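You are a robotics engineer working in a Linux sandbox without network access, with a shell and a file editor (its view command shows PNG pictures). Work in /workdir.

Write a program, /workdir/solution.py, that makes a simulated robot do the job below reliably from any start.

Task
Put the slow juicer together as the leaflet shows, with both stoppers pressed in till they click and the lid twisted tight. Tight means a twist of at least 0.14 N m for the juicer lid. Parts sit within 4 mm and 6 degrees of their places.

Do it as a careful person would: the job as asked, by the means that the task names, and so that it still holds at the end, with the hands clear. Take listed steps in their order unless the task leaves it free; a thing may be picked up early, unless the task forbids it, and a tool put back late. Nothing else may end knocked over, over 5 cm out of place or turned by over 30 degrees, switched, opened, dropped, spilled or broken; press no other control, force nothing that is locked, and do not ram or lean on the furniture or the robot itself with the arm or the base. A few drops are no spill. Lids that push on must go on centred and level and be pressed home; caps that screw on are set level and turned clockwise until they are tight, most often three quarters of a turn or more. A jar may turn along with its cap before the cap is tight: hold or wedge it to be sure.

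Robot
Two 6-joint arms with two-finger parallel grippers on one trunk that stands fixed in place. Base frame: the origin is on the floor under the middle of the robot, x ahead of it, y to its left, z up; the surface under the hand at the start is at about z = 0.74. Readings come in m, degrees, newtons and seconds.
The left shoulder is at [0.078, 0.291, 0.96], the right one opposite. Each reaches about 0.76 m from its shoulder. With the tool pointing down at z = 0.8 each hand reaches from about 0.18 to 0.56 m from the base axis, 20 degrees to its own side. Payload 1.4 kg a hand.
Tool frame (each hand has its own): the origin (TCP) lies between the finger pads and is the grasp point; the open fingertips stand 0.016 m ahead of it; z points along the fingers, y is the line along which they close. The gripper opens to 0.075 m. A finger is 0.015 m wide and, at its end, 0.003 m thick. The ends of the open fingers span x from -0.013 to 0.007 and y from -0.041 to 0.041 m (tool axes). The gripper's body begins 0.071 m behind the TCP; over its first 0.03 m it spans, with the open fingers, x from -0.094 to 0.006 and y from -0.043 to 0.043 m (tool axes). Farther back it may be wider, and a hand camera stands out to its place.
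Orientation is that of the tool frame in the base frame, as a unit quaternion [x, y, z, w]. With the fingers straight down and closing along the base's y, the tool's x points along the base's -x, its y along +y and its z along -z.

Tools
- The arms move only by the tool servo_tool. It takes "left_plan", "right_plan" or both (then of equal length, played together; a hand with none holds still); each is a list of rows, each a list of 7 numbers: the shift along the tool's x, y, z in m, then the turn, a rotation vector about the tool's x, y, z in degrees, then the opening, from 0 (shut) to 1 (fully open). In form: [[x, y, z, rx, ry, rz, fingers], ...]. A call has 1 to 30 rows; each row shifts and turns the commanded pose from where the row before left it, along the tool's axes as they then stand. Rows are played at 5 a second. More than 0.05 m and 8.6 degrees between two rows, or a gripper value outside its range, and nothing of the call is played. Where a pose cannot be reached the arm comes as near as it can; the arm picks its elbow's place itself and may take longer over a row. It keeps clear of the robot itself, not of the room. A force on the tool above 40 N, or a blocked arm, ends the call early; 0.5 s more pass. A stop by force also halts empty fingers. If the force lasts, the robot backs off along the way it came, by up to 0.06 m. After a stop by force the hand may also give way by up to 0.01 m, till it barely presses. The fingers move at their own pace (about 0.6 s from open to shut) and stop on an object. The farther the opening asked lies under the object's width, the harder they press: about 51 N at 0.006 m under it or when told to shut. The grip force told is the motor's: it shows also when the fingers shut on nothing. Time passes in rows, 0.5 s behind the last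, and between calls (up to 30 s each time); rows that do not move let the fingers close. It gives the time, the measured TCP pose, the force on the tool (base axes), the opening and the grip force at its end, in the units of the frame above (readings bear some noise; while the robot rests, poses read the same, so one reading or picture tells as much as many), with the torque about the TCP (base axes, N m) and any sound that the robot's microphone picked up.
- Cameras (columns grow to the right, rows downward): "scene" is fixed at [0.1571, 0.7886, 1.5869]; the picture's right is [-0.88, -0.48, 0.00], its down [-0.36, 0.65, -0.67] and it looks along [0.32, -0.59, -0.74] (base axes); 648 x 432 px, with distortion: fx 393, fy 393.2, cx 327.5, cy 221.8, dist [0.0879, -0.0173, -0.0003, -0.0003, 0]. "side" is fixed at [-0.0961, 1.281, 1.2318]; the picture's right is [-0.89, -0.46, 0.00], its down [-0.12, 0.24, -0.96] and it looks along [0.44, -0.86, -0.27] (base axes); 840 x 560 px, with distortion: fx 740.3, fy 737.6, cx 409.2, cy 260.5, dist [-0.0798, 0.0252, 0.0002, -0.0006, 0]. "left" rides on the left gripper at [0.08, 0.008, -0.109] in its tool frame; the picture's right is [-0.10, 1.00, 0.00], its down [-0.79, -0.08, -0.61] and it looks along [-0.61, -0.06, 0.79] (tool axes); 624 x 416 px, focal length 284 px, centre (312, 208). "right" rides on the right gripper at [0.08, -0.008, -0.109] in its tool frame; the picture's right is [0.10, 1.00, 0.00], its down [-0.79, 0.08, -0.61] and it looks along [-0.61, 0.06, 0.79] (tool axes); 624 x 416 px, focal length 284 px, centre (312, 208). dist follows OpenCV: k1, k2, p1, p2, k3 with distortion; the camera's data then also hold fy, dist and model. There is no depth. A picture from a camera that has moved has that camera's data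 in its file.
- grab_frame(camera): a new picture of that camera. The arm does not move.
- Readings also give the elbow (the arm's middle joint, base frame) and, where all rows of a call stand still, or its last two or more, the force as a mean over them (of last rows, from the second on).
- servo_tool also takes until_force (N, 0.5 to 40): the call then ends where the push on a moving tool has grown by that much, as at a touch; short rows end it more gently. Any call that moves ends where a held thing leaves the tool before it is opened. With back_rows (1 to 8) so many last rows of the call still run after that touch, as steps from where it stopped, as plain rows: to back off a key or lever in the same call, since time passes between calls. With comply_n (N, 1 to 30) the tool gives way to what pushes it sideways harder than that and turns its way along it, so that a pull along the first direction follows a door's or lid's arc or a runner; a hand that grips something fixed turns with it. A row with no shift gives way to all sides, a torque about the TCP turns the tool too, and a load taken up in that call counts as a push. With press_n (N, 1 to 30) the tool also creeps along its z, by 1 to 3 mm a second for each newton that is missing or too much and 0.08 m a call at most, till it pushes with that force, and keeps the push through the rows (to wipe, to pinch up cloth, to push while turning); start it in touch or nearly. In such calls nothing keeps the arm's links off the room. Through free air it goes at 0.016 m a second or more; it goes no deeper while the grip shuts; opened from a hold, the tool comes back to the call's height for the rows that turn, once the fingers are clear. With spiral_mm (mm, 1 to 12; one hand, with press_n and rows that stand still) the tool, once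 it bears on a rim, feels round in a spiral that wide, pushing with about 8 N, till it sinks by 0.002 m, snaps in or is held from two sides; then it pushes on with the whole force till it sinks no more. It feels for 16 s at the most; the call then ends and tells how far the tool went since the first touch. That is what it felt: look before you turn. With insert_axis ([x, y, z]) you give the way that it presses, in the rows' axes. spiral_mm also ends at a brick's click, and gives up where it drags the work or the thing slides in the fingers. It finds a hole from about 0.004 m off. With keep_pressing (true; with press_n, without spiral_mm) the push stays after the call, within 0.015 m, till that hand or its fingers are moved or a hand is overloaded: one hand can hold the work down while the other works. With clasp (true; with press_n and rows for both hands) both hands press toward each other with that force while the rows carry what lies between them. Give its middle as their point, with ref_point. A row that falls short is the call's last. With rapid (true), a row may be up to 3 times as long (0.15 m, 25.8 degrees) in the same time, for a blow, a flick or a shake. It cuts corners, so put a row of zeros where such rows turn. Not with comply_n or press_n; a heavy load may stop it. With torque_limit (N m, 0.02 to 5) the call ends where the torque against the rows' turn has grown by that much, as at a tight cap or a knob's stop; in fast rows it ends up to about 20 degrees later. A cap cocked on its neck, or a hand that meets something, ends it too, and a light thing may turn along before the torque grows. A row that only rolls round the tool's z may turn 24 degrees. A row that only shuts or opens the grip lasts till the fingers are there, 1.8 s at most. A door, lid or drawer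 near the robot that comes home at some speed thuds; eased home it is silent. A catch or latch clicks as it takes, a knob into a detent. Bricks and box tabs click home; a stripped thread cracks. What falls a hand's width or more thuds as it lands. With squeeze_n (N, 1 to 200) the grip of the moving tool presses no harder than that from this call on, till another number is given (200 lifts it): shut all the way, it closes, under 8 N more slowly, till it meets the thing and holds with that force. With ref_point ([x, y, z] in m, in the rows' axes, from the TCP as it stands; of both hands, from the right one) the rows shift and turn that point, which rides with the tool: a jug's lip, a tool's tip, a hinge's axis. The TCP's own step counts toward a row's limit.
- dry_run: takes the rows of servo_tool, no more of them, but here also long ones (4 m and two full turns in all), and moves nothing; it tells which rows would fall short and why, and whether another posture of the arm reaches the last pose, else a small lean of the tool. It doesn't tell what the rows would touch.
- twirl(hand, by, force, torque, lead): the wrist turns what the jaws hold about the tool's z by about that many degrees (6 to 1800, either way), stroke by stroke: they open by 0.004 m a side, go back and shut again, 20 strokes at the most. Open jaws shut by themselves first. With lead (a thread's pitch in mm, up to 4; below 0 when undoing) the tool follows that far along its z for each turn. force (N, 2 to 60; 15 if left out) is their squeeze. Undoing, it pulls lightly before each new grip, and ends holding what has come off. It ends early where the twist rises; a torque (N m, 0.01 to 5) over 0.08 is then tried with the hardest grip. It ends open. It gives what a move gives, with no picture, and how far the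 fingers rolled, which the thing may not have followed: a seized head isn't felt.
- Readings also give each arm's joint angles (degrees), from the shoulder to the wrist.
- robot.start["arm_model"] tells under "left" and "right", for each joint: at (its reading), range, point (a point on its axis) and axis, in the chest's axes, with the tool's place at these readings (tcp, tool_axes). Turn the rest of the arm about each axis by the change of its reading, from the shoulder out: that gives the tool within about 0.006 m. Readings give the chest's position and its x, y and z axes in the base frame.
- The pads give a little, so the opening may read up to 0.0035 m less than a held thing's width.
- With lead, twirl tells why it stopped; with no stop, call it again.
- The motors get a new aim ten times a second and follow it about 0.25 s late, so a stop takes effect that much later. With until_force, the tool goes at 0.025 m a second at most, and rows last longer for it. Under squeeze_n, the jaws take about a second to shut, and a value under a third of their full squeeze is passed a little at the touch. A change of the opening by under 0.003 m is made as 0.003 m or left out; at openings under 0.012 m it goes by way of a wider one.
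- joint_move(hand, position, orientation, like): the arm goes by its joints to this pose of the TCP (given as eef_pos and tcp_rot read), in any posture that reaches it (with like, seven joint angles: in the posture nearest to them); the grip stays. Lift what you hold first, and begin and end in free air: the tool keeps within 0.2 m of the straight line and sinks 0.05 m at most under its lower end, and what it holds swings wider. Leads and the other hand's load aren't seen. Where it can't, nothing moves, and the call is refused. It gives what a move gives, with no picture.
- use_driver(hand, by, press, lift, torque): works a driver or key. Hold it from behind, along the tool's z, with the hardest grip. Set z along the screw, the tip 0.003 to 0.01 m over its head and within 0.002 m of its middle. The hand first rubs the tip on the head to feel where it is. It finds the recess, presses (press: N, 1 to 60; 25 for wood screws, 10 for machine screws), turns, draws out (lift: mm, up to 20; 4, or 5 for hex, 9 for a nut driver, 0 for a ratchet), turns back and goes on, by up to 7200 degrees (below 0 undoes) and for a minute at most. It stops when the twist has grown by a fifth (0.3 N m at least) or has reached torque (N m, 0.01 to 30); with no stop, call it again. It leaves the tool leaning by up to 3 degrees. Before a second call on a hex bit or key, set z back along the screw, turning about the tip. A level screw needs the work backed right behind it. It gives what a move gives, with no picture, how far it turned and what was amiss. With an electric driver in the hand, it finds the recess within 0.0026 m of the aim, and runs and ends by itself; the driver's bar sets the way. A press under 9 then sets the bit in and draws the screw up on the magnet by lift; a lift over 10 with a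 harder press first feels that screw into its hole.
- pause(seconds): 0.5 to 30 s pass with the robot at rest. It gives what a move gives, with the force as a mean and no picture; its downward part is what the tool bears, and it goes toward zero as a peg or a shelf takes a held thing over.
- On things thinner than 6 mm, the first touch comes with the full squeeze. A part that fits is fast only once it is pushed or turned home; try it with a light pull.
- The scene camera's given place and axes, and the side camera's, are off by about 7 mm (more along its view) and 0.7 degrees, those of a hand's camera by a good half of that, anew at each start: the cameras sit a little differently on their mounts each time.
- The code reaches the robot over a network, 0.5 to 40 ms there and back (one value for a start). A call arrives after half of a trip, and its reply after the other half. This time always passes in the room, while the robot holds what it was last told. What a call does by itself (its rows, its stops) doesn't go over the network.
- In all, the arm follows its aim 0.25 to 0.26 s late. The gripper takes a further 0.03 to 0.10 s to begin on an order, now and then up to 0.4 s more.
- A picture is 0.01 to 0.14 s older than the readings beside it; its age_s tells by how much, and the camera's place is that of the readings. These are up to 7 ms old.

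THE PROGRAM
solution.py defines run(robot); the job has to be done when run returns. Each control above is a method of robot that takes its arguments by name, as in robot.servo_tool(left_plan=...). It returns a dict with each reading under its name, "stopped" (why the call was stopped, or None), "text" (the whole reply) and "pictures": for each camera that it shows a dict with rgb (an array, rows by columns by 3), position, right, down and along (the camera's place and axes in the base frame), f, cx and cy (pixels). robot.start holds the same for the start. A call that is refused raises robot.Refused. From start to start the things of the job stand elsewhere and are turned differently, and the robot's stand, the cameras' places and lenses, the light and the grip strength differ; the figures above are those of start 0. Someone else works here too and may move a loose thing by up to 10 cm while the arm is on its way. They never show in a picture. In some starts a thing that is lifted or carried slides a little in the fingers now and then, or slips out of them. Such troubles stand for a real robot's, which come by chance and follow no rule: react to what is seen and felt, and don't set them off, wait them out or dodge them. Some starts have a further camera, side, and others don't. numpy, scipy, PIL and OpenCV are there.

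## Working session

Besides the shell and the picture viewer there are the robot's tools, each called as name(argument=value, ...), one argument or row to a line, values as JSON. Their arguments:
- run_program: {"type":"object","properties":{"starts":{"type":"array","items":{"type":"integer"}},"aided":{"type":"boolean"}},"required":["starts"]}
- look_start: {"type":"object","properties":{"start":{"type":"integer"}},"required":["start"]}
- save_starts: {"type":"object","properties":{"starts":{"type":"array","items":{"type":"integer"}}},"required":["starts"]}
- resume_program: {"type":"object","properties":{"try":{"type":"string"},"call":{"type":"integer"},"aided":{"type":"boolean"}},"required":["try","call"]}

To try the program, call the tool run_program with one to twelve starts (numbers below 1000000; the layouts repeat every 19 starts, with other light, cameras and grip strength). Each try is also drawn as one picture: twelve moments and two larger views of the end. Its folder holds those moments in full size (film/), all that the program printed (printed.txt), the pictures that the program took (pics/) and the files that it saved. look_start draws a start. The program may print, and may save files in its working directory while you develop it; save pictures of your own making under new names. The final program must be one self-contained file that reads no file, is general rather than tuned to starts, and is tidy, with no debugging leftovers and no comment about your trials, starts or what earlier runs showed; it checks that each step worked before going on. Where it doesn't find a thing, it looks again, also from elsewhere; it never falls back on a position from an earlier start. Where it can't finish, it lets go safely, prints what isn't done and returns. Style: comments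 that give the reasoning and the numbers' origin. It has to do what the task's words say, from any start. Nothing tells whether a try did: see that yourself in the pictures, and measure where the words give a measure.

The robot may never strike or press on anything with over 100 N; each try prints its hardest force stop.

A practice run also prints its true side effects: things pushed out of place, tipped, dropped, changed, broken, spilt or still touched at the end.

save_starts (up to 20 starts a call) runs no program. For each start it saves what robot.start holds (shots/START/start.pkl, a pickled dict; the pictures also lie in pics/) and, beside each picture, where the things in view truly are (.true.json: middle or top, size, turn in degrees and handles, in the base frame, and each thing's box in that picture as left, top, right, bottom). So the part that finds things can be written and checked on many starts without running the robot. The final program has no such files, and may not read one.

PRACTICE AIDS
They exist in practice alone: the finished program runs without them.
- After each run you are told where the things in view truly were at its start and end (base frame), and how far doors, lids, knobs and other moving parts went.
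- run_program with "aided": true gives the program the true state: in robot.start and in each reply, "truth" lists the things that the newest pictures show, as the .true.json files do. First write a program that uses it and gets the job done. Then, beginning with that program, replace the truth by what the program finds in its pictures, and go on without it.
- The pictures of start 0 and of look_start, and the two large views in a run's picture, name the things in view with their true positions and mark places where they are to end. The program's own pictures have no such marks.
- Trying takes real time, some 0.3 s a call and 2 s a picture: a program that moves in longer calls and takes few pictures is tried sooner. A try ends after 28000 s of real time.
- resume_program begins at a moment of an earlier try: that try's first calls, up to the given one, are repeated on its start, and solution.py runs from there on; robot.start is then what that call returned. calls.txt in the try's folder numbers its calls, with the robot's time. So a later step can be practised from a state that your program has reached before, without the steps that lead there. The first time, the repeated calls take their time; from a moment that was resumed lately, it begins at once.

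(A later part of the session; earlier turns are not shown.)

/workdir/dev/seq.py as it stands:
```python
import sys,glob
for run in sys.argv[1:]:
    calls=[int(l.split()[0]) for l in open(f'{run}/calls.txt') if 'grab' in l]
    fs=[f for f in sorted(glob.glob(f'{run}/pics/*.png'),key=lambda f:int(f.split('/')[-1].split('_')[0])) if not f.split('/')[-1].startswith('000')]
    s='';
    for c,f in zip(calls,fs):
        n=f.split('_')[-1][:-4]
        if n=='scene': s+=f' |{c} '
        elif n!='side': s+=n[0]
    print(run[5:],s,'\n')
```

run_program(
  starts=[278,279,280,281,282,283],
)

```text
start 278: the program ran to its end; ended at 722 s after 556 calls; force stops 0; side effects: none; picture: runs/085_start278/film.png
truly, at the start (base frame, m): juicer base middle [0.57, 0.14, 0.818], turned -90.0 degrees; juice cup middle [0.439, -0.19, 0.783], turned -37.0 degrees; pulp cup middle [0.704, 0.134, 0.783], turned 145.0 degrees; cup sieve middle [0.416, 0.179, 0.752], turned 39.0 degrees; juicer bowl middle [0.615, 0.454, 0.769], turned -61.0 degrees; shaft seal middle [0.438, -0.082, 0.744], turned -57.0 degrees; wiper cage middle [0.416, 0.394, 0.773], turned -73.0 degrees; juicing screen middle [0.433, 0.543, 0.779], turned -90.0 degrees; auger middle [0.445, 0.022, 0.784], turned -72.0 degrees; hopper middle [0.653, -0.35, 0.762], turned 143.0 degrees; pusher middle [0.36, -0.238, 0.788], turned -87.0 degrees; spout stopper middle [0.522, -0.13, 0.75], turned 103.0 degrees; spout stopper middle [0.325, -0.167, 0.75], turned 29.0 degrees; juicer lid middle [0.639, -0.102, 0.792], turned -82.0 degrees
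truly, at the end (base frame, m): juicer base middle [0.57, 0.14, 0.818], turned -90.0 degrees; juice cup middle [0.57, 0.042, 0.795], turned -5.0 degrees; pulp cup middle [0.571, 0.239, 0.795], turned 161.0 degrees; cup sieve middle [0.571, 0.043, 0.836], turned 39.0 degrees; juicer bowl middle [0.57, 0.141, 0.894], turned -91.0 degrees; wiper cage middle [0.57, 0.141, 0.902], turned -92.0 degrees; juicing screen middle [0.57, 0.141, 0.908], turned -171.0 degrees; auger middle [0.57, 0.14, 0.921], turned -84.0 degrees; hopper middle [0.571, 0.14, 1.027], turned -156.0 degrees; pusher middle [0.57, 0.14, 1.019], turned -47.0 degrees; spout stopper middle [0.569, 0.061, 0.896], turned 143.0 degrees; spout stopper middle [0.572, 0.221, 0.896], turned 28.0 degrees; juicer lid middle [0.57, 0.141, 0.967], turned 117.0 degrees

start 279: the program ran to its end; ended at 572 s after 305 calls; force stops 0; side effects: none; picture: runs/085_start279/film.png
truly, at the start (base frame, m): juicer base middle [0.57, -0.01, 0.818], turned -90.0 degrees; juice cup middle [0.473, -0.426, 0.783], turned -97.0 degrees; pulp cup middle [0.355, 0.111, 0.783], turned -87.0 degrees; cup sieve middle [0.427, -0.126, 0.752], turned -100.0 degrees; juicer bowl middle [0.807, 0.211, 0.769], turned 78.0 degrees; shaft seal middle [0.684, -0.133, 0.744], turned -140.0 degrees; wiper cage middle [0.482, 0.232, 0.773], turned 115.0 degrees; juicing screen middle [0.406, 0.391, 0.779], turned 70.0 degrees; auger middle [0.354, -0.284, 0.784], turned -87.0 degrees; hopper middle [0.63, -0.432, 0.762], turned 108.0 degrees; pusher middle [0.387, -0.418, 0.788], turned -179.0 degrees; spout stopper middle [0.336, -0.122, 0.75], turned -151.0 degrees; spout stopper middle [0.359, 0.018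, 0.75], turned 104.0 degrees; juicer lid middle [0.527, -0.26, 0.792], turned -170.0 degrees
truly, at the end (base frame, m): juicer base middle [0.546, 0.007, 0.818], turned -75.0 degrees; juice cup middle [0.571, -0.087, 0.795], turned -2.0 degrees; pulp cup middle [0.521, 0.102, 0.795], turned -102.0 degrees; cup sieve middle [0.571, -0.087, 0.836], turned -65.0 degrees; juicer bowl middle [0.547, 0.007, 0.894], turned -75.0 degrees; shaft seal middle [0.693, -0.05, 0.744], turned -156.0 degrees; wiper cage middle [0.482, 0.232, 0.773], turned 115.0 degrees; juicing screen middle [0.406, 0.391, 0.779], turned 70.0 degrees; auger middle [0.354, -0.284, 0.784], turned -87.0 degrees; hopper middle [0.63, -0.432, 0.762], turned 108.0 degrees; pusher middle [0.387, -0.418, 0.788], turned -179.0 degrees; spout stopper middle [0.336, -0.122, 0.75], turned -151.0 degrees; spout stopper middle [0.359, 0.018, 0.75], turned 104.0 degrees; juicer lid middle [0.527, -0.26, 0.792], turned -170.0 degrees
Giving up, as the seal doesn't get into its place. Not done: seal, cage, screen, auger, pulp stopper, juice stopper, lid, hopper, pusher

start 280: the program ran to its end; ended at 662 s after 503 calls; force stops 0; side effects: none; picture: runs/085_start280/film.png
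truly, at the start (base frame, m): juicer base middle [0.471, 0.059, 0.818], turned -86.0 degrees; juice cup middle [0.349, -0.299, 0.783], turned 127.0 degrees; pulp cup middle [0.234, 0.154, 0.783], turned 73.0 degrees; cup sieve middle [0.318, -0.031, 0.752], turned 171.0 degrees; juicer bowl middle [0.694, 0.221, 0.769], turned 48.0 degrees; shaft seal middle [0.45, -0.119, 0.744], turned 96.0 degrees; wiper cage middle [0.377, 0.28, 0.773], turned -72.0 degrees; juicing screen middle [0.423, 0.473, 0.779], turned -110.0 degrees; auger middle [0.397, -0.2, 0.784], turned -20.0 degrees; hopper middle [0.556, -0.367, 0.762], turned -18.0 degrees; pusher middle [0.299, -0.181, 0.788], turned -103.0 degrees; spout stopper middle [0.339, -0.124, 0.75], turned -73.0 degrees; spout stopper middle [0.422, -0.273, 0.75], turned -126.0 degrees; juicer lid middle [0.567, -0.202, 0.792], turned 99.0 degrees
truly, at the end (base frame, m): juicer base middle [0.471, 0.059, 0.818], turned -86.0 degrees; juice cup middle [0.479, -0.037, 0.795], turned -168.0 degrees; pulp cup middle [0.465, 0.157, 0.795], turned 158.0 degrees; cup sieve middle [0.479, -0.036, 0.836], turned -174.0 degrees; juicer bowl middle [0.472, 0.061, 0.894], turned -87.0 degrees; wiper cage middle [0.471, 0.061, 0.902], turned -87.0 degrees; juicing screen middle [0.471, 0.06, 0.908], turned -170.0 degrees; auger middle [0.471, 0.059, 0.921], turned -27.0 degrees; hopper middle [0.473, 0.061, 1.027], turned 36.0 degrees; pusher middle [0.472, 0.061, 1.019], turned -69.0 degrees; spout stopper middle [0.476, -0.019, 0.896], turned 20.0 degrees; juicer lid middle [0.472, 0.061, 0.967], turned -67.0 degrees

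start 281: the program ran to its end; ended at 768 s after 599 calls; force stops 0; side effects: none; picture: runs/085_start281/film.png
truly, at the start (base frame, m): juicer base middle [0.621, 0.042, 0.818], turned 1.0 degrees; juice cup middle [0.577, -0.338, 0.783], turned -75.0 degrees; pulp cup middle [0.326, -0.199, 0.783], turned -99.0 degrees; cup sieve middle [0.327, -0.054, 0.752], turned 159.0 degrees; juicer bowl middle [0.712, 0.285, 0.769], turned 178.0 degrees; shaft seal middle [0.419, -0.272, 0.744], turned -45.0 degrees; wiper cage middle [0.418, 0.274, 0.773], turned 5.0 degrees; juicing screen middle [0.49, 0.454, 0.779], turned -140.0 degrees; auger middle [0.365, 0.075, 0.784], turned 49.0 degrees; hopper middle [0.477, -0.485, 0.762], turned 124.0 degrees; pusher middle [0.492, -0.369, 0.788], turned 129.0 degrees; spout stopper middle [0.376, -0.394, 0.75], turned 72.0 degrees; spout stopper middle [0.353, -0.345, 0.75], turned 106.0 degrees; juicer lid middle [0.478, -0.131, 0.792], turned 97.0 degrees
truly, at the end (base frame, m): juicer base middle [0.462, 0.052, 0.818], turned -9.0 degrees; juice cup middle [0.56, 0.038, 0.795], turned -24.0 degrees; pulp cup middle [0.366, 0.068, 0.795], turned -68.0 degrees; cup sieve middle [0.56, 0.036, 0.836], turned -171.0 degrees; juicer bowl middle [0.462, 0.052, 0.894], turned -10.0 degrees; wiper cage middle [0.462, 0.052, 0.902], turned -10.0 degrees; juicing screen middle [0.462, 0.051, 0.908], turned 179.0 degrees; auger middle [0.463, 0.052, 0.922], turned -5.0 degrees; hopper middle [0.462, 0.052, 1.027], turned -169.0 degrees; pusher middle [0.463, 0.053, 1.019], turned 178.0 degrees; spout stopper middle [0.541, 0.039, 0.896], turned 151.0 degrees; spout stopper middle [0.384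, 0.066, 0.896], turned 126.0 degrees; juicer lid middle [0.462, 0.052, 0.967], turned -63.0 degrees

start 282: the program ran to its end; ended at 663 s after 529 calls; force stops 0; side effects: none; picture: runs/085_start282/film.png
truly, at the start (base frame, m): juicer base middle [0.583, 0.209, 0.818], turned 116.0 degrees; juice cup middle [0.268, -0.335, 0.783], turned -148.0 degrees; pulp cup middle [0.351, 0.226, 0.783], turned -70.0 degrees; cup sieve middle [0.262, 0.163, 0.752], turned 82.0 degrees; juicer bowl middle [0.623, 0.468, 0.769], turned 154.0 degrees; shaft seal middle [0.294, 0.09, 0.744], turned -56.0 degrees; wiper cage middle [0.326, 0.377, 0.773], turned -5.0 degrees; juicing screen middle [0.311, 0.542, 0.779], turned -179.0 degrees; auger middle [0.37, 0.022, 0.784], turned 108.0 degrees; hopper middle [0.453, -0.31, 0.762], turned -52.0 degrees; pusher middle [0.259, -0.014, 0.788], turned 37.0 degrees; spout stopper middle [0.342, -0.217, 0.75], turned -1.0 degrees; spout stopper middle [0.301, -0.172, 0.75], turned -12.0 degrees; juicer lid middle [0.503, -0.12, 0.792], turned 125.0 degrees
truly, at the end (base frame, m): juicer base middle [0.583, 0.209, 0.818], turned 116.0 degrees; pulp cup middle [0.625, 0.121, 0.795], turned -74.0 degrees; juicer bowl middle [0.583, 0.208, 0.894], turned 114.0 degrees; wiper cage middle [0.583, 0.208, 0.902], turned -64.0 degrees; juicing screen middle [0.583, 0.208, 0.908], turned 134.0 degrees; auger middle [0.583, 0.209, 0.921], turned 122.0 degrees; hopper middle [0.584, 0.207, 1.027], turned 23.0 degrees; pusher middle [0.584, 0.208, 1.019], turned 103.0 degrees; spout stopper middle [0.617, 0.135, 0.896], turned 94.0 degrees; juicer lid middle [0.583, 0.208, 0.967], turned -21.0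 degrees

start 283: the program ran to its end; ended at 777 s after 590 calls; force stops 0; side effects: none; picture: runs/085_start283/film.png
truly, at the start (base frame, m): juicer base middle [0.472, -0.052, 0.818], turned -91.0 degrees; juice cup middle [0.389, -0.398, 0.783], turned -179.0 degrees; pulp cup middle [0.266, 0.02, 0.783], turned 123.0 degrees; cup sieve middle [0.322, -0.083, 0.752], turned 80.0 degrees; juicer bowl middle [0.663, 0.227, 0.769], turned 120.0 degrees; shaft seal middle [0.61, -0.133, 0.744], turned -36.0 degrees; wiper cage middle [0.379, 0.223, 0.773], turned -8.0 degrees; juicing screen middle [0.445, 0.359, 0.779], turned 29.0 degrees; auger middle [0.344, -0.168, 0.784], turned -10.0 degrees; hopper middle [0.625, -0.541, 0.762], turned -69.0 degrees; pusher middle [0.476, -0.496, 0.788], turned -47.0 degrees; spout stopper middle [0.323, -0.439, 0.75], turned -101.0 degrees; spout stopper middle [0.372, -0.315, 0.75], turned 73.0 degrees; juicer lid middle [0.566, -0.343, 0.792], turned -73.0 degrees
truly, at the end (base frame, m): juicer base middle [0.472, -0.052, 0.818], turned -91.0 degrees; juice cup middle [0.47, -0.15, 0.795], turned -101.0 degrees; pulp cup middle [0.475, 0.045, 0.795], turned 25.0 degrees; cup sieve middle [0.469, -0.15, 0.836], turned 79.0 degrees; juicer bowl middle [0.472, -0.053, 0.894], turned -92.0 degrees; wiper cage middle [0.472, -0.054, 0.902], turned -93.0 degrees; juicing screen middle [0.472, -0.054, 0.908], turned -24.0 degrees; auger middle [0.472, -0.052, 0.921], turned -26.0 degrees; hopper middle [0.472, -0.053, 1.027], turned -12.0 degrees; pusher middle [0.472, -0.053, 1.019], turned 10.0 degrees; spout stopper middle [0.475, 0.027, 0.896], turned -53.0 degrees; spout stopper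 middle [0.468, -0.133, 0.896], turned 141.0 degrees; juicer lid middle [0.472, -0.053, 0.967], turned 130.0 degrees
```

```bash
cd /workdir && ls runs | tail -8 && cat runs/085_start279/printed.txt && python3 dev/seq.py runs/085_start279 && ls runs/085_start279 && cmp solution.py tmp/final_d.py
```

```text
083_start216
084_start216
085_start278
085_start279
085_start280
085_start281
085_start282
085_start283
Giving up, as the seal doesn't get into its place. Not done: seal, cage, screen, auger, pulp stopper, juice stopper, lid, hopper, pusher
085_start279  |3 llllllllrrrrrrrrr |42 rrrrrrl |78 llll |91 lllr |107 rrrr |120 rrrrrr |139 rrrr |152 rrrl |168 llll |182 llll |197 llll |210 lllr |231 lrrrrr |244 rl |251  |253  |255 lrlr |268 rl |275  |277  |279 lrlr |292 rl |299  |301  |303  

calls.txt
film
film.png
pics
printed.txt
solution.py
```

```bash
cd /workdir && sed -n 215,310p runs/085_start279/calls.txt | cut -c1-200
```

```text
215 297.0 s servo_tool
216 298.1 s servo_tool
217 299.3 s servo_tool
218 300.4 s servo_tool
219 301.5 s servo_tool
220 302.6 s servo_tool
221 303.8 s servo_tool
222 304.9 s servo_tool
223 304.9 s grab_frame
224 306.3 s servo_tool
225 307.2 s servo_tool
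226 308.8 s servo_tool
227 308.8 s grab_frame
228 322.6 s servo_tool
229 327.8 s servo_tool
230 327.8 s grab_frame
231 328.0 s grab_frame
232 328.0 s grab_frame
233 328.1 s grab_frame
234 328.1 s grab_frame
235 330.3 s servo_tool
236 332.1 s servo_tool
237 332.1 s grab_frame
238 334.3 s servo_tool
239 334.3 s grab_frame
240 337.5 s servo_tool
241 337.5 s grab_frame
242 342.9 s servo_tool
243 342.9 s grab_frame
244 343.2 s grab_frame
245 343.2 s grab_frame
246 350.1 s servo_tool
247 350.1 s grab_frame
248 354.7 s servo_tool
249 359.2 s servo_tool
250 359.3 s grab_frame
251 373.6 s grab_frame
252 373.6 s grab_frame
253 383.0 s grab_frame
254 383.1 s grab_frame
255 393.5 s grab_frame
256 393.6 s grab_frame
257 405.1 s servo_tool
258 405.1 s grab_frame
259 409.9 s servo_tool
260 414.2 s servo_tool
261 414.2 s grab_frame
262 418.9 s servo_tool
263 425.2 s servo_tool
264 425.3 s grab_frame
265 431.7 s servo_tool
266 435.6 s servo_tool
267 435.6 s grab_frame
268 435.9 s grab_frame
269 436.0 s grab_frame
270 441.1 s servo_tool
271 441.1 s grab_frame
272 445.6 s servo_tool
273 450.2 s servo_tool
274 450.2 s grab_frame
275 462.9 s grab_frame
276 462.9 s grab_frame
277 471.8 s grab_frame
278 471.9 s grab_frame
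279 480.4 s grab_frame
280 480.5 s grab_frame
281 490.5 s servo_tool
282 490.5 s grab_frame
283 495.2 s servo_tool
284 499.6 s servo_tool
285 499.6 s grab_frame
286 504.2 s servo_tool
287 510.6 s servo_tool
288 510.6 s grab_frame
289 517.0 s servo_tool
290 520.9 s servo_tool
291 520.9 s grab_frame
292 521.2 s grab_frame
293 521.2 s grab_frame
294 526.1 s servo_tool
295 526.1 s grab_frame
296 530.7 s servo_tool
297 535.2 s servo_tool
298 535.3 s grab_frame
299 548.1 s grab_frame
300 548.1 s grab_frame
301 557.1 s grab_frame
302 557.1 s grab_frame
303 566.9 s grab_frame
304 566.9 s grab_frame
305 571.9 s servo_tool
```

View /workdir/runs/085_start279/film.png

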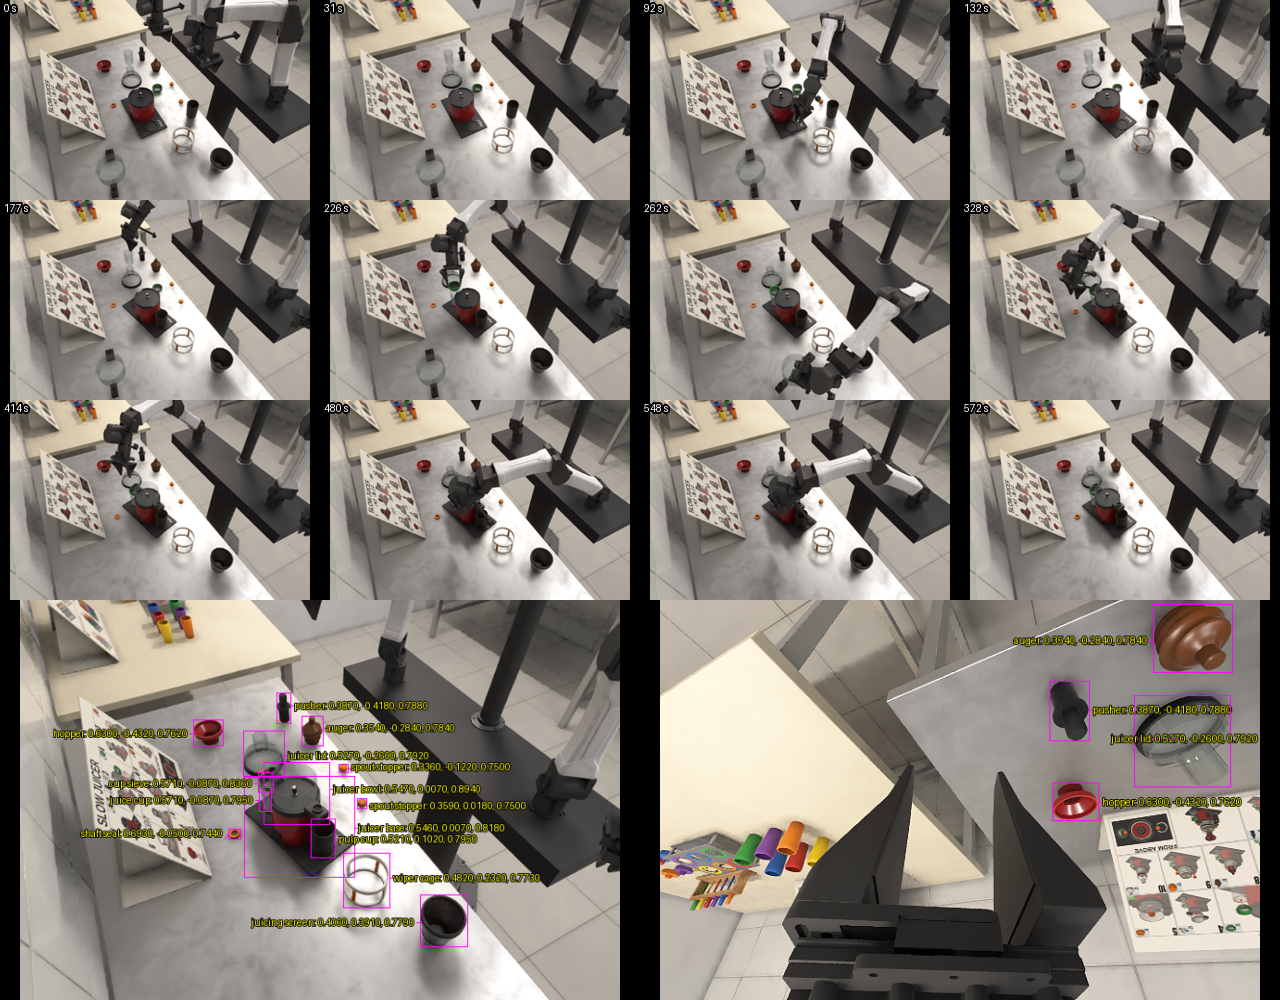

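```bash
cd /workdir && ls runs/085_start279/pics | grep png | tr '\n' ' ' ; cat src/k_run.py
```

```text
000_left.png 000_right.png 000_scene.png 000_side.png 004_scene.png 005_side.png 007_left.png 010_left.png 012_left.png 015_left.png 017_left.png 019_left.png 022_left.png 024_left.png 028_right.png 031_right.png 033_right.png 036_right.png 038_right.png 040_right.png 043_right.png 045_right.png 051_right.png 052_scene.png 053_side.png 055_right.png 058_right.png 082_right.png 085_right.png 087_right.png 090_right.png 094_left.png 095_scene.png 096_side.png 098_left.png 101_left.png 106_left.png 108_left.png 109_scene.png 110_side.png 113_left.png 117_left.png 122_left.png 126_right.png 127_scene.png 128_side.png 130_right.png 133_right.png 137_right.png 140_right.png 141_scene.png 142_side.png 145_right.png 149_right.png 153_right.png 156_right.png 158_right.png 160_right.png 161_scene.png 162_side.png 164_right.png 167_right.png 171_right.png 174_right.png 175_scene.png 176_side.png 179_right.png 183_right.png 187_right.png 191_left.png 192_scene.png 193_side.png 195_left.png 198_left.png 203_left.png 206_left.png 207_scene.png 208_side.png 211_left.png 215_left.png 219_left.png 222_left.png 223_scene.png 224_side.png 226_left.png 229_left.png 233_left.png 235_left.png 236_scene.png 237_side.png 240_left.png 249_left.png 254_left.png 258_right.png 259_scene.png 260_side.png 261_left.png 262_right.png 265_right.png 267_right.png 269_right.png 271_right.png 272_scene.png 273_side.png 275_right.png 278_left.png 279_scene.png 280_side.png 281_scene.png 282_side.png 283_scene.png 284_side.png 286_left.png 290_right.png 293_left.png 296_right.png 297_scene.png 298_side.png 300_right.png 303_left.png 304_scene.png 305_side.png 306_scene.png 307_side.png 308_scene.png 309_side.png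 311_left.png 314_right.png 318_left.png 321_right.png 322_scene.png 323_side.png 325_right.png 328_left.png 329_scene.png 330_side.png 331_scene.png 332_side.png 333_scene.png 334_side.png 
# ---------------------------------------------------------------------------
# The job.
# ---------------------------------------------------------------------------

def seated(part):
    """The task allows 4 mm and 6 degrees; the rest is for what the pictures may be off."""
    pose = inv(seat_of(part)) @ part.pose()
    twist = abs(wrap(yaw_of(pose), part.step.period * DEG)) * (part.step.period >= 180)
    # The auger comes to lie right on the seal, so a seal with an edge that isn't quite down is worth another push.
    edge = pose[Z, 3] + part.shape.radius * lean_of(pose)
    proud = part.name == "seal" and edge > (1.2 + 0.3 * part.failures) * MM
    askew = twist > (2.5 + 0.5 * part.failures) * DEG  # tightening the lid turns the cage on by up to 3 degrees
    return norm(pose[:3, 3]) < 3.5 * MM and max(lean_of(pose), twist) < 5 * DEG and not (proud or askew)


def judge(part):
    """Notes whether a part that has just been seen is in its place. From then on it goes along with its support."""
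    if part.name not in FELT and seated(part):
        part.done = True
        if part.parent is None:
            part.put(part.pose(), SEATED, part.world.parts[part.step.support])


def move(part, carry):
    """One carry, to the seat or to another place on the table."""
    origin = part.pose()
    take(part, carry)
    try:
        if stuck(part):
            finish(part, carry._replace(yaw=yaw_of(inv(seat_of(part)) @ part.pose())))
        else:
            bring(part, carry)
    except Lost:
        raise
    except Trouble:
        part.failures += 1
        if part.parent is carry.hand and not stuck(part):
            carry = plan_way_out(part, carry, origin)
            bring(part, carry)
    let_go(part, carry)
    carry.hand.back_off(50 * MM)
    if carry.spot is not None and (part.failures > 1 or has_fallen(part)):  # it may not lie the way it seems to
        relocate(part)
    elif not part.done:
        inspect(carry.hand, part)
        judge(part)
        part.failures += carry.spot is None and not part.done


def release(hand, lower):
    """Gets rid of the load after all else has failed; if it is still held, only once it rests on something."""
    part = hand.load
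    with suppress(Trouble):
        if lower:
            height = apply(part.pose(), part.shape.skin)[:, Z].min() - TABLE
            descend(part, Carry(0, hand, None, 0, 0, raised(part.pose(), -height)), 0)
    part.put(part.pose(), IN_HAND)
    hand.load = None
    hand.fingers(min(hand.gap + 10 * MM, FULL_GAP))


def make_room(part):
    """Moves the nearest loose part aside, if it is so near that it may be in the fingers' way."""
    skin = apply(part.pose(), part.shape.skin)
    gaps = {other: other.shape.distance(apply(inv(other.pose()), skin)).min() for other in part.world.known_parts()
            if other.step and other.parent is None and other is not part}
    if min(gaps.values(), default=1) < 0.04:
        with suppress(Trouble):
            persist(min(gaps, key=gaps.get), plan_aside, 2)


def persist(part, plan, tries=12):
    """Carries a part by that plan till it is in its place, or aside. Mishaps that may repeat count as failures."""
    for _ in range(tries):
        before = part.pose()
        try:
            move(part, plan(part))
            if plan is plan_aside:
                return
        except Trouble as trouble:
            holders = [hand for hand in part.world.arms if hand.load]
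            for hand in holders:
                release(hand, not isinstance(trouble, Lost))
            doubted = part.failures % 4 == 3  # after so many, the part may not lie the way it seems to
            if holders or doubted or isinstance(trouble, Lost) and not spotted(part):
                relocate(part)
            elif not isinstance(trouble, Lost):
                with suppress(Trouble):
                    moved_parts(part.world)
            part.failures += not holders and norm((part.pose() - before)[:3, 3]) < 0.01
            judge(part)
            if isinstance(trouble, NoWay) and plan is not plan_aside and part.failures > 1:
                make_room(part)
                part.cramped = True
        if part.done:
            return
    raise Trouble(f"the {part.name} doesn't get into its place")


def plan_first(part):
    """As long as the base is bare it can be drawn nearer, also when someone has just moved it away."""
    bring_within_reach(part.world)
    return plan_carry(part)


def run(robot):
    world = World(robot)
    try:
        survey(world)
        for number, name in enumerate(STEPS):
            persist(world.parts[name], plan_carry if number else plan_first)
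    except Trouble as trouble:
        print(f"Giving up, as {trouble}. Not done:", ", ".join(name for name in STEPS if not world.parts[name].done))
    for hand in world.arms:
        with suppress(Trouble):
            go_to(hand, *PARKED)
```

```bash
cd /workdir && cat dev/t81.py && cat src/g_plan.py
```

```text
# worlds for the failures of run 072
import sys,time,re;sys.path.insert(0,'/workdir/dev')
from build import load;from replay import *
S=load('aid','rec');globals().update({k:v for k,v in vars(S).items() if not k.startswith('__')})
def world_at(run,name):
    d=pickle.load(open(f'/workdir/runs/{run}/log.pkl','rb'))
    n=min(k for k,m in d['marks'].items() if next(x for x in STEPS if not m['parts'][x]['done'])==name)
    return at_call(S,run,n+1)[0]
def stand(W,**k):
    for n,(x,y,yaw) in k.items(): W.parts[n.replace('_',' ')].put(shift(x,y,TABLE)@turn(Z,yaw*DEG),STANDING)
def show(W):
    for n,p in W.parts.items(): print(n,p.pose()[:3,3].round(3)*1000,'%.0f'%(yaw_of(p.pose())/DEG),end='; ')
    print()
def chain_of(p,n=5):
    line='lean %.0f'%(lean_of(p.pose())/DEG)
    for j in range(n):
        t0=time.time()
        try: c=plan_carry(p)
        except NoWay: line+=' NW';break
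        if not np.isfinite(c.cost): line+=' XXX(%.0fs)'%(time.time()-t0);break
        line+=' %s w%.0f t%.0f/%.0f (%.0fs)'%(c.hand.name[0],c.grip.width*1000,np.arccos(-c.grasp(p)[2,2])/DEG,c.cost,time.time()-t0)
        if c.spot is None: break
        line+='>' if lean_of(c.spot)<.1 else '~%.0f'%(lean_of(c.spot)/DEG);line+=str((c.spot[:2,3]*100).round().astype(int));p.put(c.goal(p),STANDING)
    return line
if __name__=='__main__':
    W=world_at('068_start203','bowl');show(W)
    W=world_at('067_start206','hopper');show(W)
    for n,s in SHAPES.items():
        if n in STEPS or n=='stopper': print(n,sorted({round(lean_of(f)/DEG) for f in s.falls}))

# ---------------------------------------------------------------------------
# Choosing hand and grip. The arms are short for this table, so most grips have to be tilted.
# ---------------------------------------------------------------------------

TILTS = np.arange(-30, 86, 5) * DEG
HEADINGS = np.arange(0, 360, 10) * DEG
PAD, PAD_RADIUS = np.array([-2, 0, 9]) * MM, 7.5 * MM  # the largest circle on a fingertip, in tool axes
Grip = namedtuple("Grip", "tool width cost")  # the tool's pose in the part's axes, at heading 0


def has_fallen(part):
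    return lean_of(part.pose()) > 20 * DEG


def grips_for(part, tilts=TILTS):
    holds = part.step.holds if part.step else RING_HOLDS
    if has_fallen(part):
        holds = holds + FALLEN_HOLDS.get(part.name, [])
    # After a failure, grips between the grid's angles and dearer ones get their chance.
    grips, random = [], np.random.default_rng(part.failures)
    twist, tip = random.uniform(-1, 1, 2) * [5 * DEG, 2.5 * DEG] * (part.failures > 0)
    for rank, (width, lowest, wall, past) in enumerate(np.array(holds) * MM):
        for offset in sorted({-wall, wall}):
            for tilt in tilts + tip:
                height = lowest + PAD_RADIUS * (abs(np.cos(tilt)) + abs(np.sin(tilt)))
                if abs(tilt) > 90 * DEG:  # the part's top may be on the table
                    height = min(height, part.shape.height - 11 * MM)
                tool = turn(Z, twist) @ tool_at(past, offset, height, 0, tilt) @ shift(*-PAD)
                # At about 25 degrees the camera has a good view of both the part and what lies below it.
                cost = rank + ((tilt - 25 * DEG) / (40 * DEG)) ** 2
                grips.append(Grip(tool, width, cost + random.uniform(0, min(1.5 * part.failures, 4))))
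    return grips


def opening_for(grip, spare):
    return min(grip.width + 2 * spare, FULL_GAP)


def stance_costs(hand, part, pose, grips, rise, spare, any_yaw=False):
    """Cost of taking or leaving the part at this pose, for each grip and heading; infinite where it can't be.

    The hand has to fit there open by spare a side, to back off, and to rise with the part. It had better have
    room to spare, a straight wrist and a camera that sees the part."""
    if part is hand.world.parts["seal"] and pose[Z, 3] > TABLE + 0.1:
        pose = raised(pose, 6 * MM)  # on the last bit down into the bowl, the fingers may brush its rim
    itself = [] if any_yaw else [(part.shape, pose)]
    costs = np.full((len(grips), len(HEADINGS)), np.inf)
    tools = pose @ turn(Z, HEADINGS) @ np.array([grip.tool for grip in grips])[:, None]
    widths = np.array([grip.width for grip in grips])
    for grip in {grip.width: grip for grip in grips}.values():
        g, h = np.nonzero((widths == grip.width)[:, None] & (hand.joints_for(tools)[1] > 0))
        room, gap = np.full(len(g), np.inf), np.full(len(g), np.inf)
        moves = [(backed_off, distance * MM) for distance in (0, 12, 28, 50)]
        moves += [(raised, height) for height in np.linspace(rise, 0, int(rise / 0.03) + 1, endpoint=False)]
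        for move, distance in moves:
            if not len(g):
                break
            q, joint_room = hand.joints_for(move(tools[g, h], distance))
            if move is raised:
                free = hand.clearance(q, grip.width, skip=[part], later=True)
            else:
                free = hand.clearance(q, opening_for(grip, spare), skip=[part], extra=itself, later=True)
            room, gap = np.minimum(room, joint_room), np.minimum(gap, free)
            keep = (room > 0) & (gap > 1 * MM)
            g, h, room, gap = g[keep], h[keep], room[keep], gap[keep]
        swivel = hand.joints_for(tools[g, h])[0][:, 4:] - [np.pi / 2, 0]
        middle = apply(pose, apply(grip.tool, PAD) * [0, 0, 1])
        blind = hand.world.hidden(middle, (tools[g, h] @ hand.mount)[:, :3, 3], part)
        costs[g, h] = 3 * np.exp(-room / (4 * DEG)) + 6 * np.exp(-gap / (2.5 * MM))
        costs[g, h] += 0.3 * (swivel ** 2).sum(1) + 3 * blind
    return costs


def seat_of(part):
    """The part's final pose. Only base and bowl have a yaw that counts."""
    support = part.world.parts[part.step.support]
    seat = support.pose() @ shift(part.step.x * MM, 0, part.step.z * MM)
    if part.name == "sieve" and support.done:  # it has more play than its cup, and can take up half of that one's
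        seat = shift(*-offset_of(support)[:2] / 2) @ seat
    return seat


def offset_of(part):
    """Where the part's foot is from its seat, in the room's axes."""
    return part.pose()[:3, 3] - seat_of(part)[:3, 3]


def lift_for(part):
    """How far the part has to go straight up to be free."""
    offset = offset_of(part)
    return max(0.04, (part.step.over + 15) * MM - offset[Z]) if norm(offset[:2]) < 0.04 else 0.04


def spare_for(part):
    """How far the open fingers stay off a part that they are to take; less where there is little room."""
    return (4 if part.cramped else 5 if norm(offset_of(part)[:2]) < 0.02 else 9) * MM


def stuck(part):
    """Whether the part is centred on its seat and may be partly pushed or screwed on."""
    if lean_of(part.pose()) >= STICKING.get(part.name, 0) * DEG:
        return False
    offset = offset_of(part)
    return norm(offset[:2]) < 4 * MM and offset[Z] < (part.step.rest + 4) * MM


def straightened(part):
    """The pose that the hand goes by. It doesn't copy a stuck part's lean: in the bowl there is no room for that."""
    pose = part.pose()
    return shift(*pose[:3, 3]) @ turn(Z, yaw_of(pose)) if stuck(part) else pose


def free_spots(part, count):
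    """Places on the table where the part has room, those first that both hands reach well."""
    world, spots = part.world, []
    taken = [footprint(apply(pose, shape.skin)) for shape, pose in world.things(part)] + world.reserved
    for x in np.arange(0.22, 0.66, 0.02):
        for y in np.arange(-0.56, 0.57, 0.02):
            room = min(-cv2.pointPolygonTest(outline, (x, y), True) for outline in taken) - part.shape.radius
            if room > 12 * MM and cv2.pointPolygonTest(world.table, (x, y), True) > 0.5 * part.shape.radius:
                awkward = sorted(abs(norm(hand.shoulder[:2] - (x, y)) - 0.4) for hand in world.arms)
                spots.append((awkward[0] + 0.5 * awkward[1] - 2 * min(room, 0.06), x, y))
    chosen = []
    for _, *spot in sorted(spots):
        if len(chosen) < count and all(norm(np.subtract(spot, other)) > 0.05 for other in chosen):
            chosen.append(spot)
    return [shift(*spot, TABLE) @ turn(Z, yaw_of(seat_of(part))) for spot in chosen]


class Carry(namedtuple("Carry", "cost hand grip heading yaw spot aside", defaults=[(0, 0)])):
    """Taking a part at a heading in its own axes, and leaving it turned by yaw on a spot, or else on its seat."""

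    def grasp(self, part):
        return straightened(part) @ turn(Z, self.heading) @ self.grip.tool

    def goal(self, part):
        return shift(*self.aside) @ (seat_of(part) if self.spot is None else self.spot) @ turn(Z, self.yaw)

    def height(self, part):
        return part.pose()[Z, 3] - self.goal(part)[Z, 3]

    def tool(self, part, height):
        """The tool's pose that puts the part, as it now lies in the hand, this far over the goal."""
        return raised(self.goal(part), height) @ inv(part.pose()) @ self.hand.pose()


def carries(part, grips, takes, leaves, spot=None):
    """The cheapest carry for each yaw, given each hand's stance costs at the two ends."""
    best, own = [], np.array([[grip.cost] for grip in grips])
    for k, yaw in enumerate(HEADINGS):
        total = own + np.array(takes) + np.roll(leaves, -k, -1)
        a, g, h = np.unravel_index(total.argmin(), total.shape)
        best.append(Carry(total[a, g, h], part.world.arms[a], grips[g], HEADINGS[h], yaw, spot))
    return best


def cheapest(options):
    if not options:
        raise NoWay("there is no room")
    return min(options, key=lambda option: option.cost)


def seat_costs(part, grips):
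    rise = (part.step.over + 15) * MM
    return np.array([stance_costs(hand, part, seat_of(part), grips, rise, 5 * MM) for hand in part.world.arms])


def plan_carry(part):
    """The carry to the seat or, if there is no good one, to a spot from which there is."""
    grips, hands, stride = grips_for(part), part.world.arms, part.step.period // 10
    seat = seat_costs(part, grips)
    here = [stance_costs(hand, part, straightened(part), grips, lift_for(part), spare_for(part)) for hand in hands]
    if part.name in TWISTED:  # the more headings a grip has on the seat, the fewer strokes it takes
        seat += 20 / np.maximum(np.isfinite(seat).sum(-1, keepdims=True) - 1, 0.1)
    # A part that is taken as it lies is less well known in the hand, so it had better be stood on the table first.
    best = cheapest(carries(part, grips, here, seat + 20 * has_fallen(part))[::stride])
    own = np.array([[grip.cost] for grip in grips])
    second_carry = 3  # what one more carry is worth, in the units of the stance costs
    if stuck(part) or np.isfinite(best.cost) and best.cost < (own + here).min() + (own + seat).min() + second_carry:
        return best
    for spot in free_spots(part, 10):
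        there = [stance_costs(hand, part, spot, grips, 0.04, 9 * MM, any_yaw=True) for hand in hands]
        onward = np.array([carry.cost for carry in carries(part, grips, there, seat)])
        for k, carry in enumerate(carries(part, grips, here, there, spot)):
            best = cheapest([best, carry._replace(cost=carry.cost + np.roll(onward, k)[::stride].min() + second_carry)])
    return plan_tumble(part) if has_fallen(part) and np.isinf(best.cost) else best


def plan_tumble(part):
    """For a fallen part that the usual tilts can't set up: a carry that can, or that lays it so that one can."""
    grips, options = grips_for(part, np.arange(-175, 180, 10) * DEG), []

    def costs(pose, spare=9 * MM):
        return np.array([stance_costs(hand, part, pose, grips, 0.04, spare) for hand in part.world.arms])

    here = costs(part.pose(), spare_for(part))
    stances = [pose for pose in part.shape.falls if lean_of(pose) < 160 * DEG]
    stances = sorted(stances, key=lean_of)[:2] + [part.shape.level]
    for count, upright in enumerate(free_spots(part, 8) if np.isfinite(here).any() else ()):
        if count > 1 and np.isfinite(cheapest(options).cost):
            break
        standing = costs(upright)
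        options += carries(part, grips, here, standing, upright)
        setting_up = np.array([[grip.cost] for grip in grips]) + standing.min(-1, keepdims=True)
        for stance, angle in product(stances, HEADINGS[::6]):
            spot = upright @ turn(Z, angle) @ stance
            there = costs(spot)
            carry = cheapest(carries(part, grips, here, there, spot)[::1 if len(part.shape.yaws) == 1 else 18])
            # From upside down it may take a second such carry.
            again = 30 if lean_of(stance) < lean_of(part.pose()) - 20 * DEG else np.inf
            options.append(carry._replace(cost=carry.cost + min((there + setting_up).min(), again) + 20))
    return cheapest(options)


def plan_aside(part):
    """The carry to any free spot."""
    grips, hands = grips_for(part), part.world.arms
    here = [stance_costs(hand, part, part.pose(), grips, 0.04, 9 * MM) for hand in hands]
    options = []
    for spot in free_spots(part, 4):
        there = [stance_costs(hand, part, spot, grips, 0.04, 9 * MM, any_yaw=True) for hand in hands]
        options += carries(part, grips, here, there, spot)
    return cheapest(options)


def plan_way_out(part, carry, origin):
    """The carry that leaves a held part on the table, with the grip as it is."""
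    grip = carry.grip._replace(tool=inv(part.pose()) @ carry.hand.pose())
    spots = free_spots(part, 10) + [origin] * bool(abs(origin[Z, 3] - TABLE) < 2 * MM and lean_of(origin) < 2 * DEG)
    costs = np.array([stance_costs(carry.hand, part, spot, [grip], 0.04, 5 * MM)[0] for spot in spots])
    if not np.isfinite(costs).any():
        raise NoWay(f"there is no place to put the {part.name} down")
    s, h = np.unravel_index(costs.argmin(), costs.shape)
    return carry._replace(spot=spots[s], yaw=HEADINGS[h])
```

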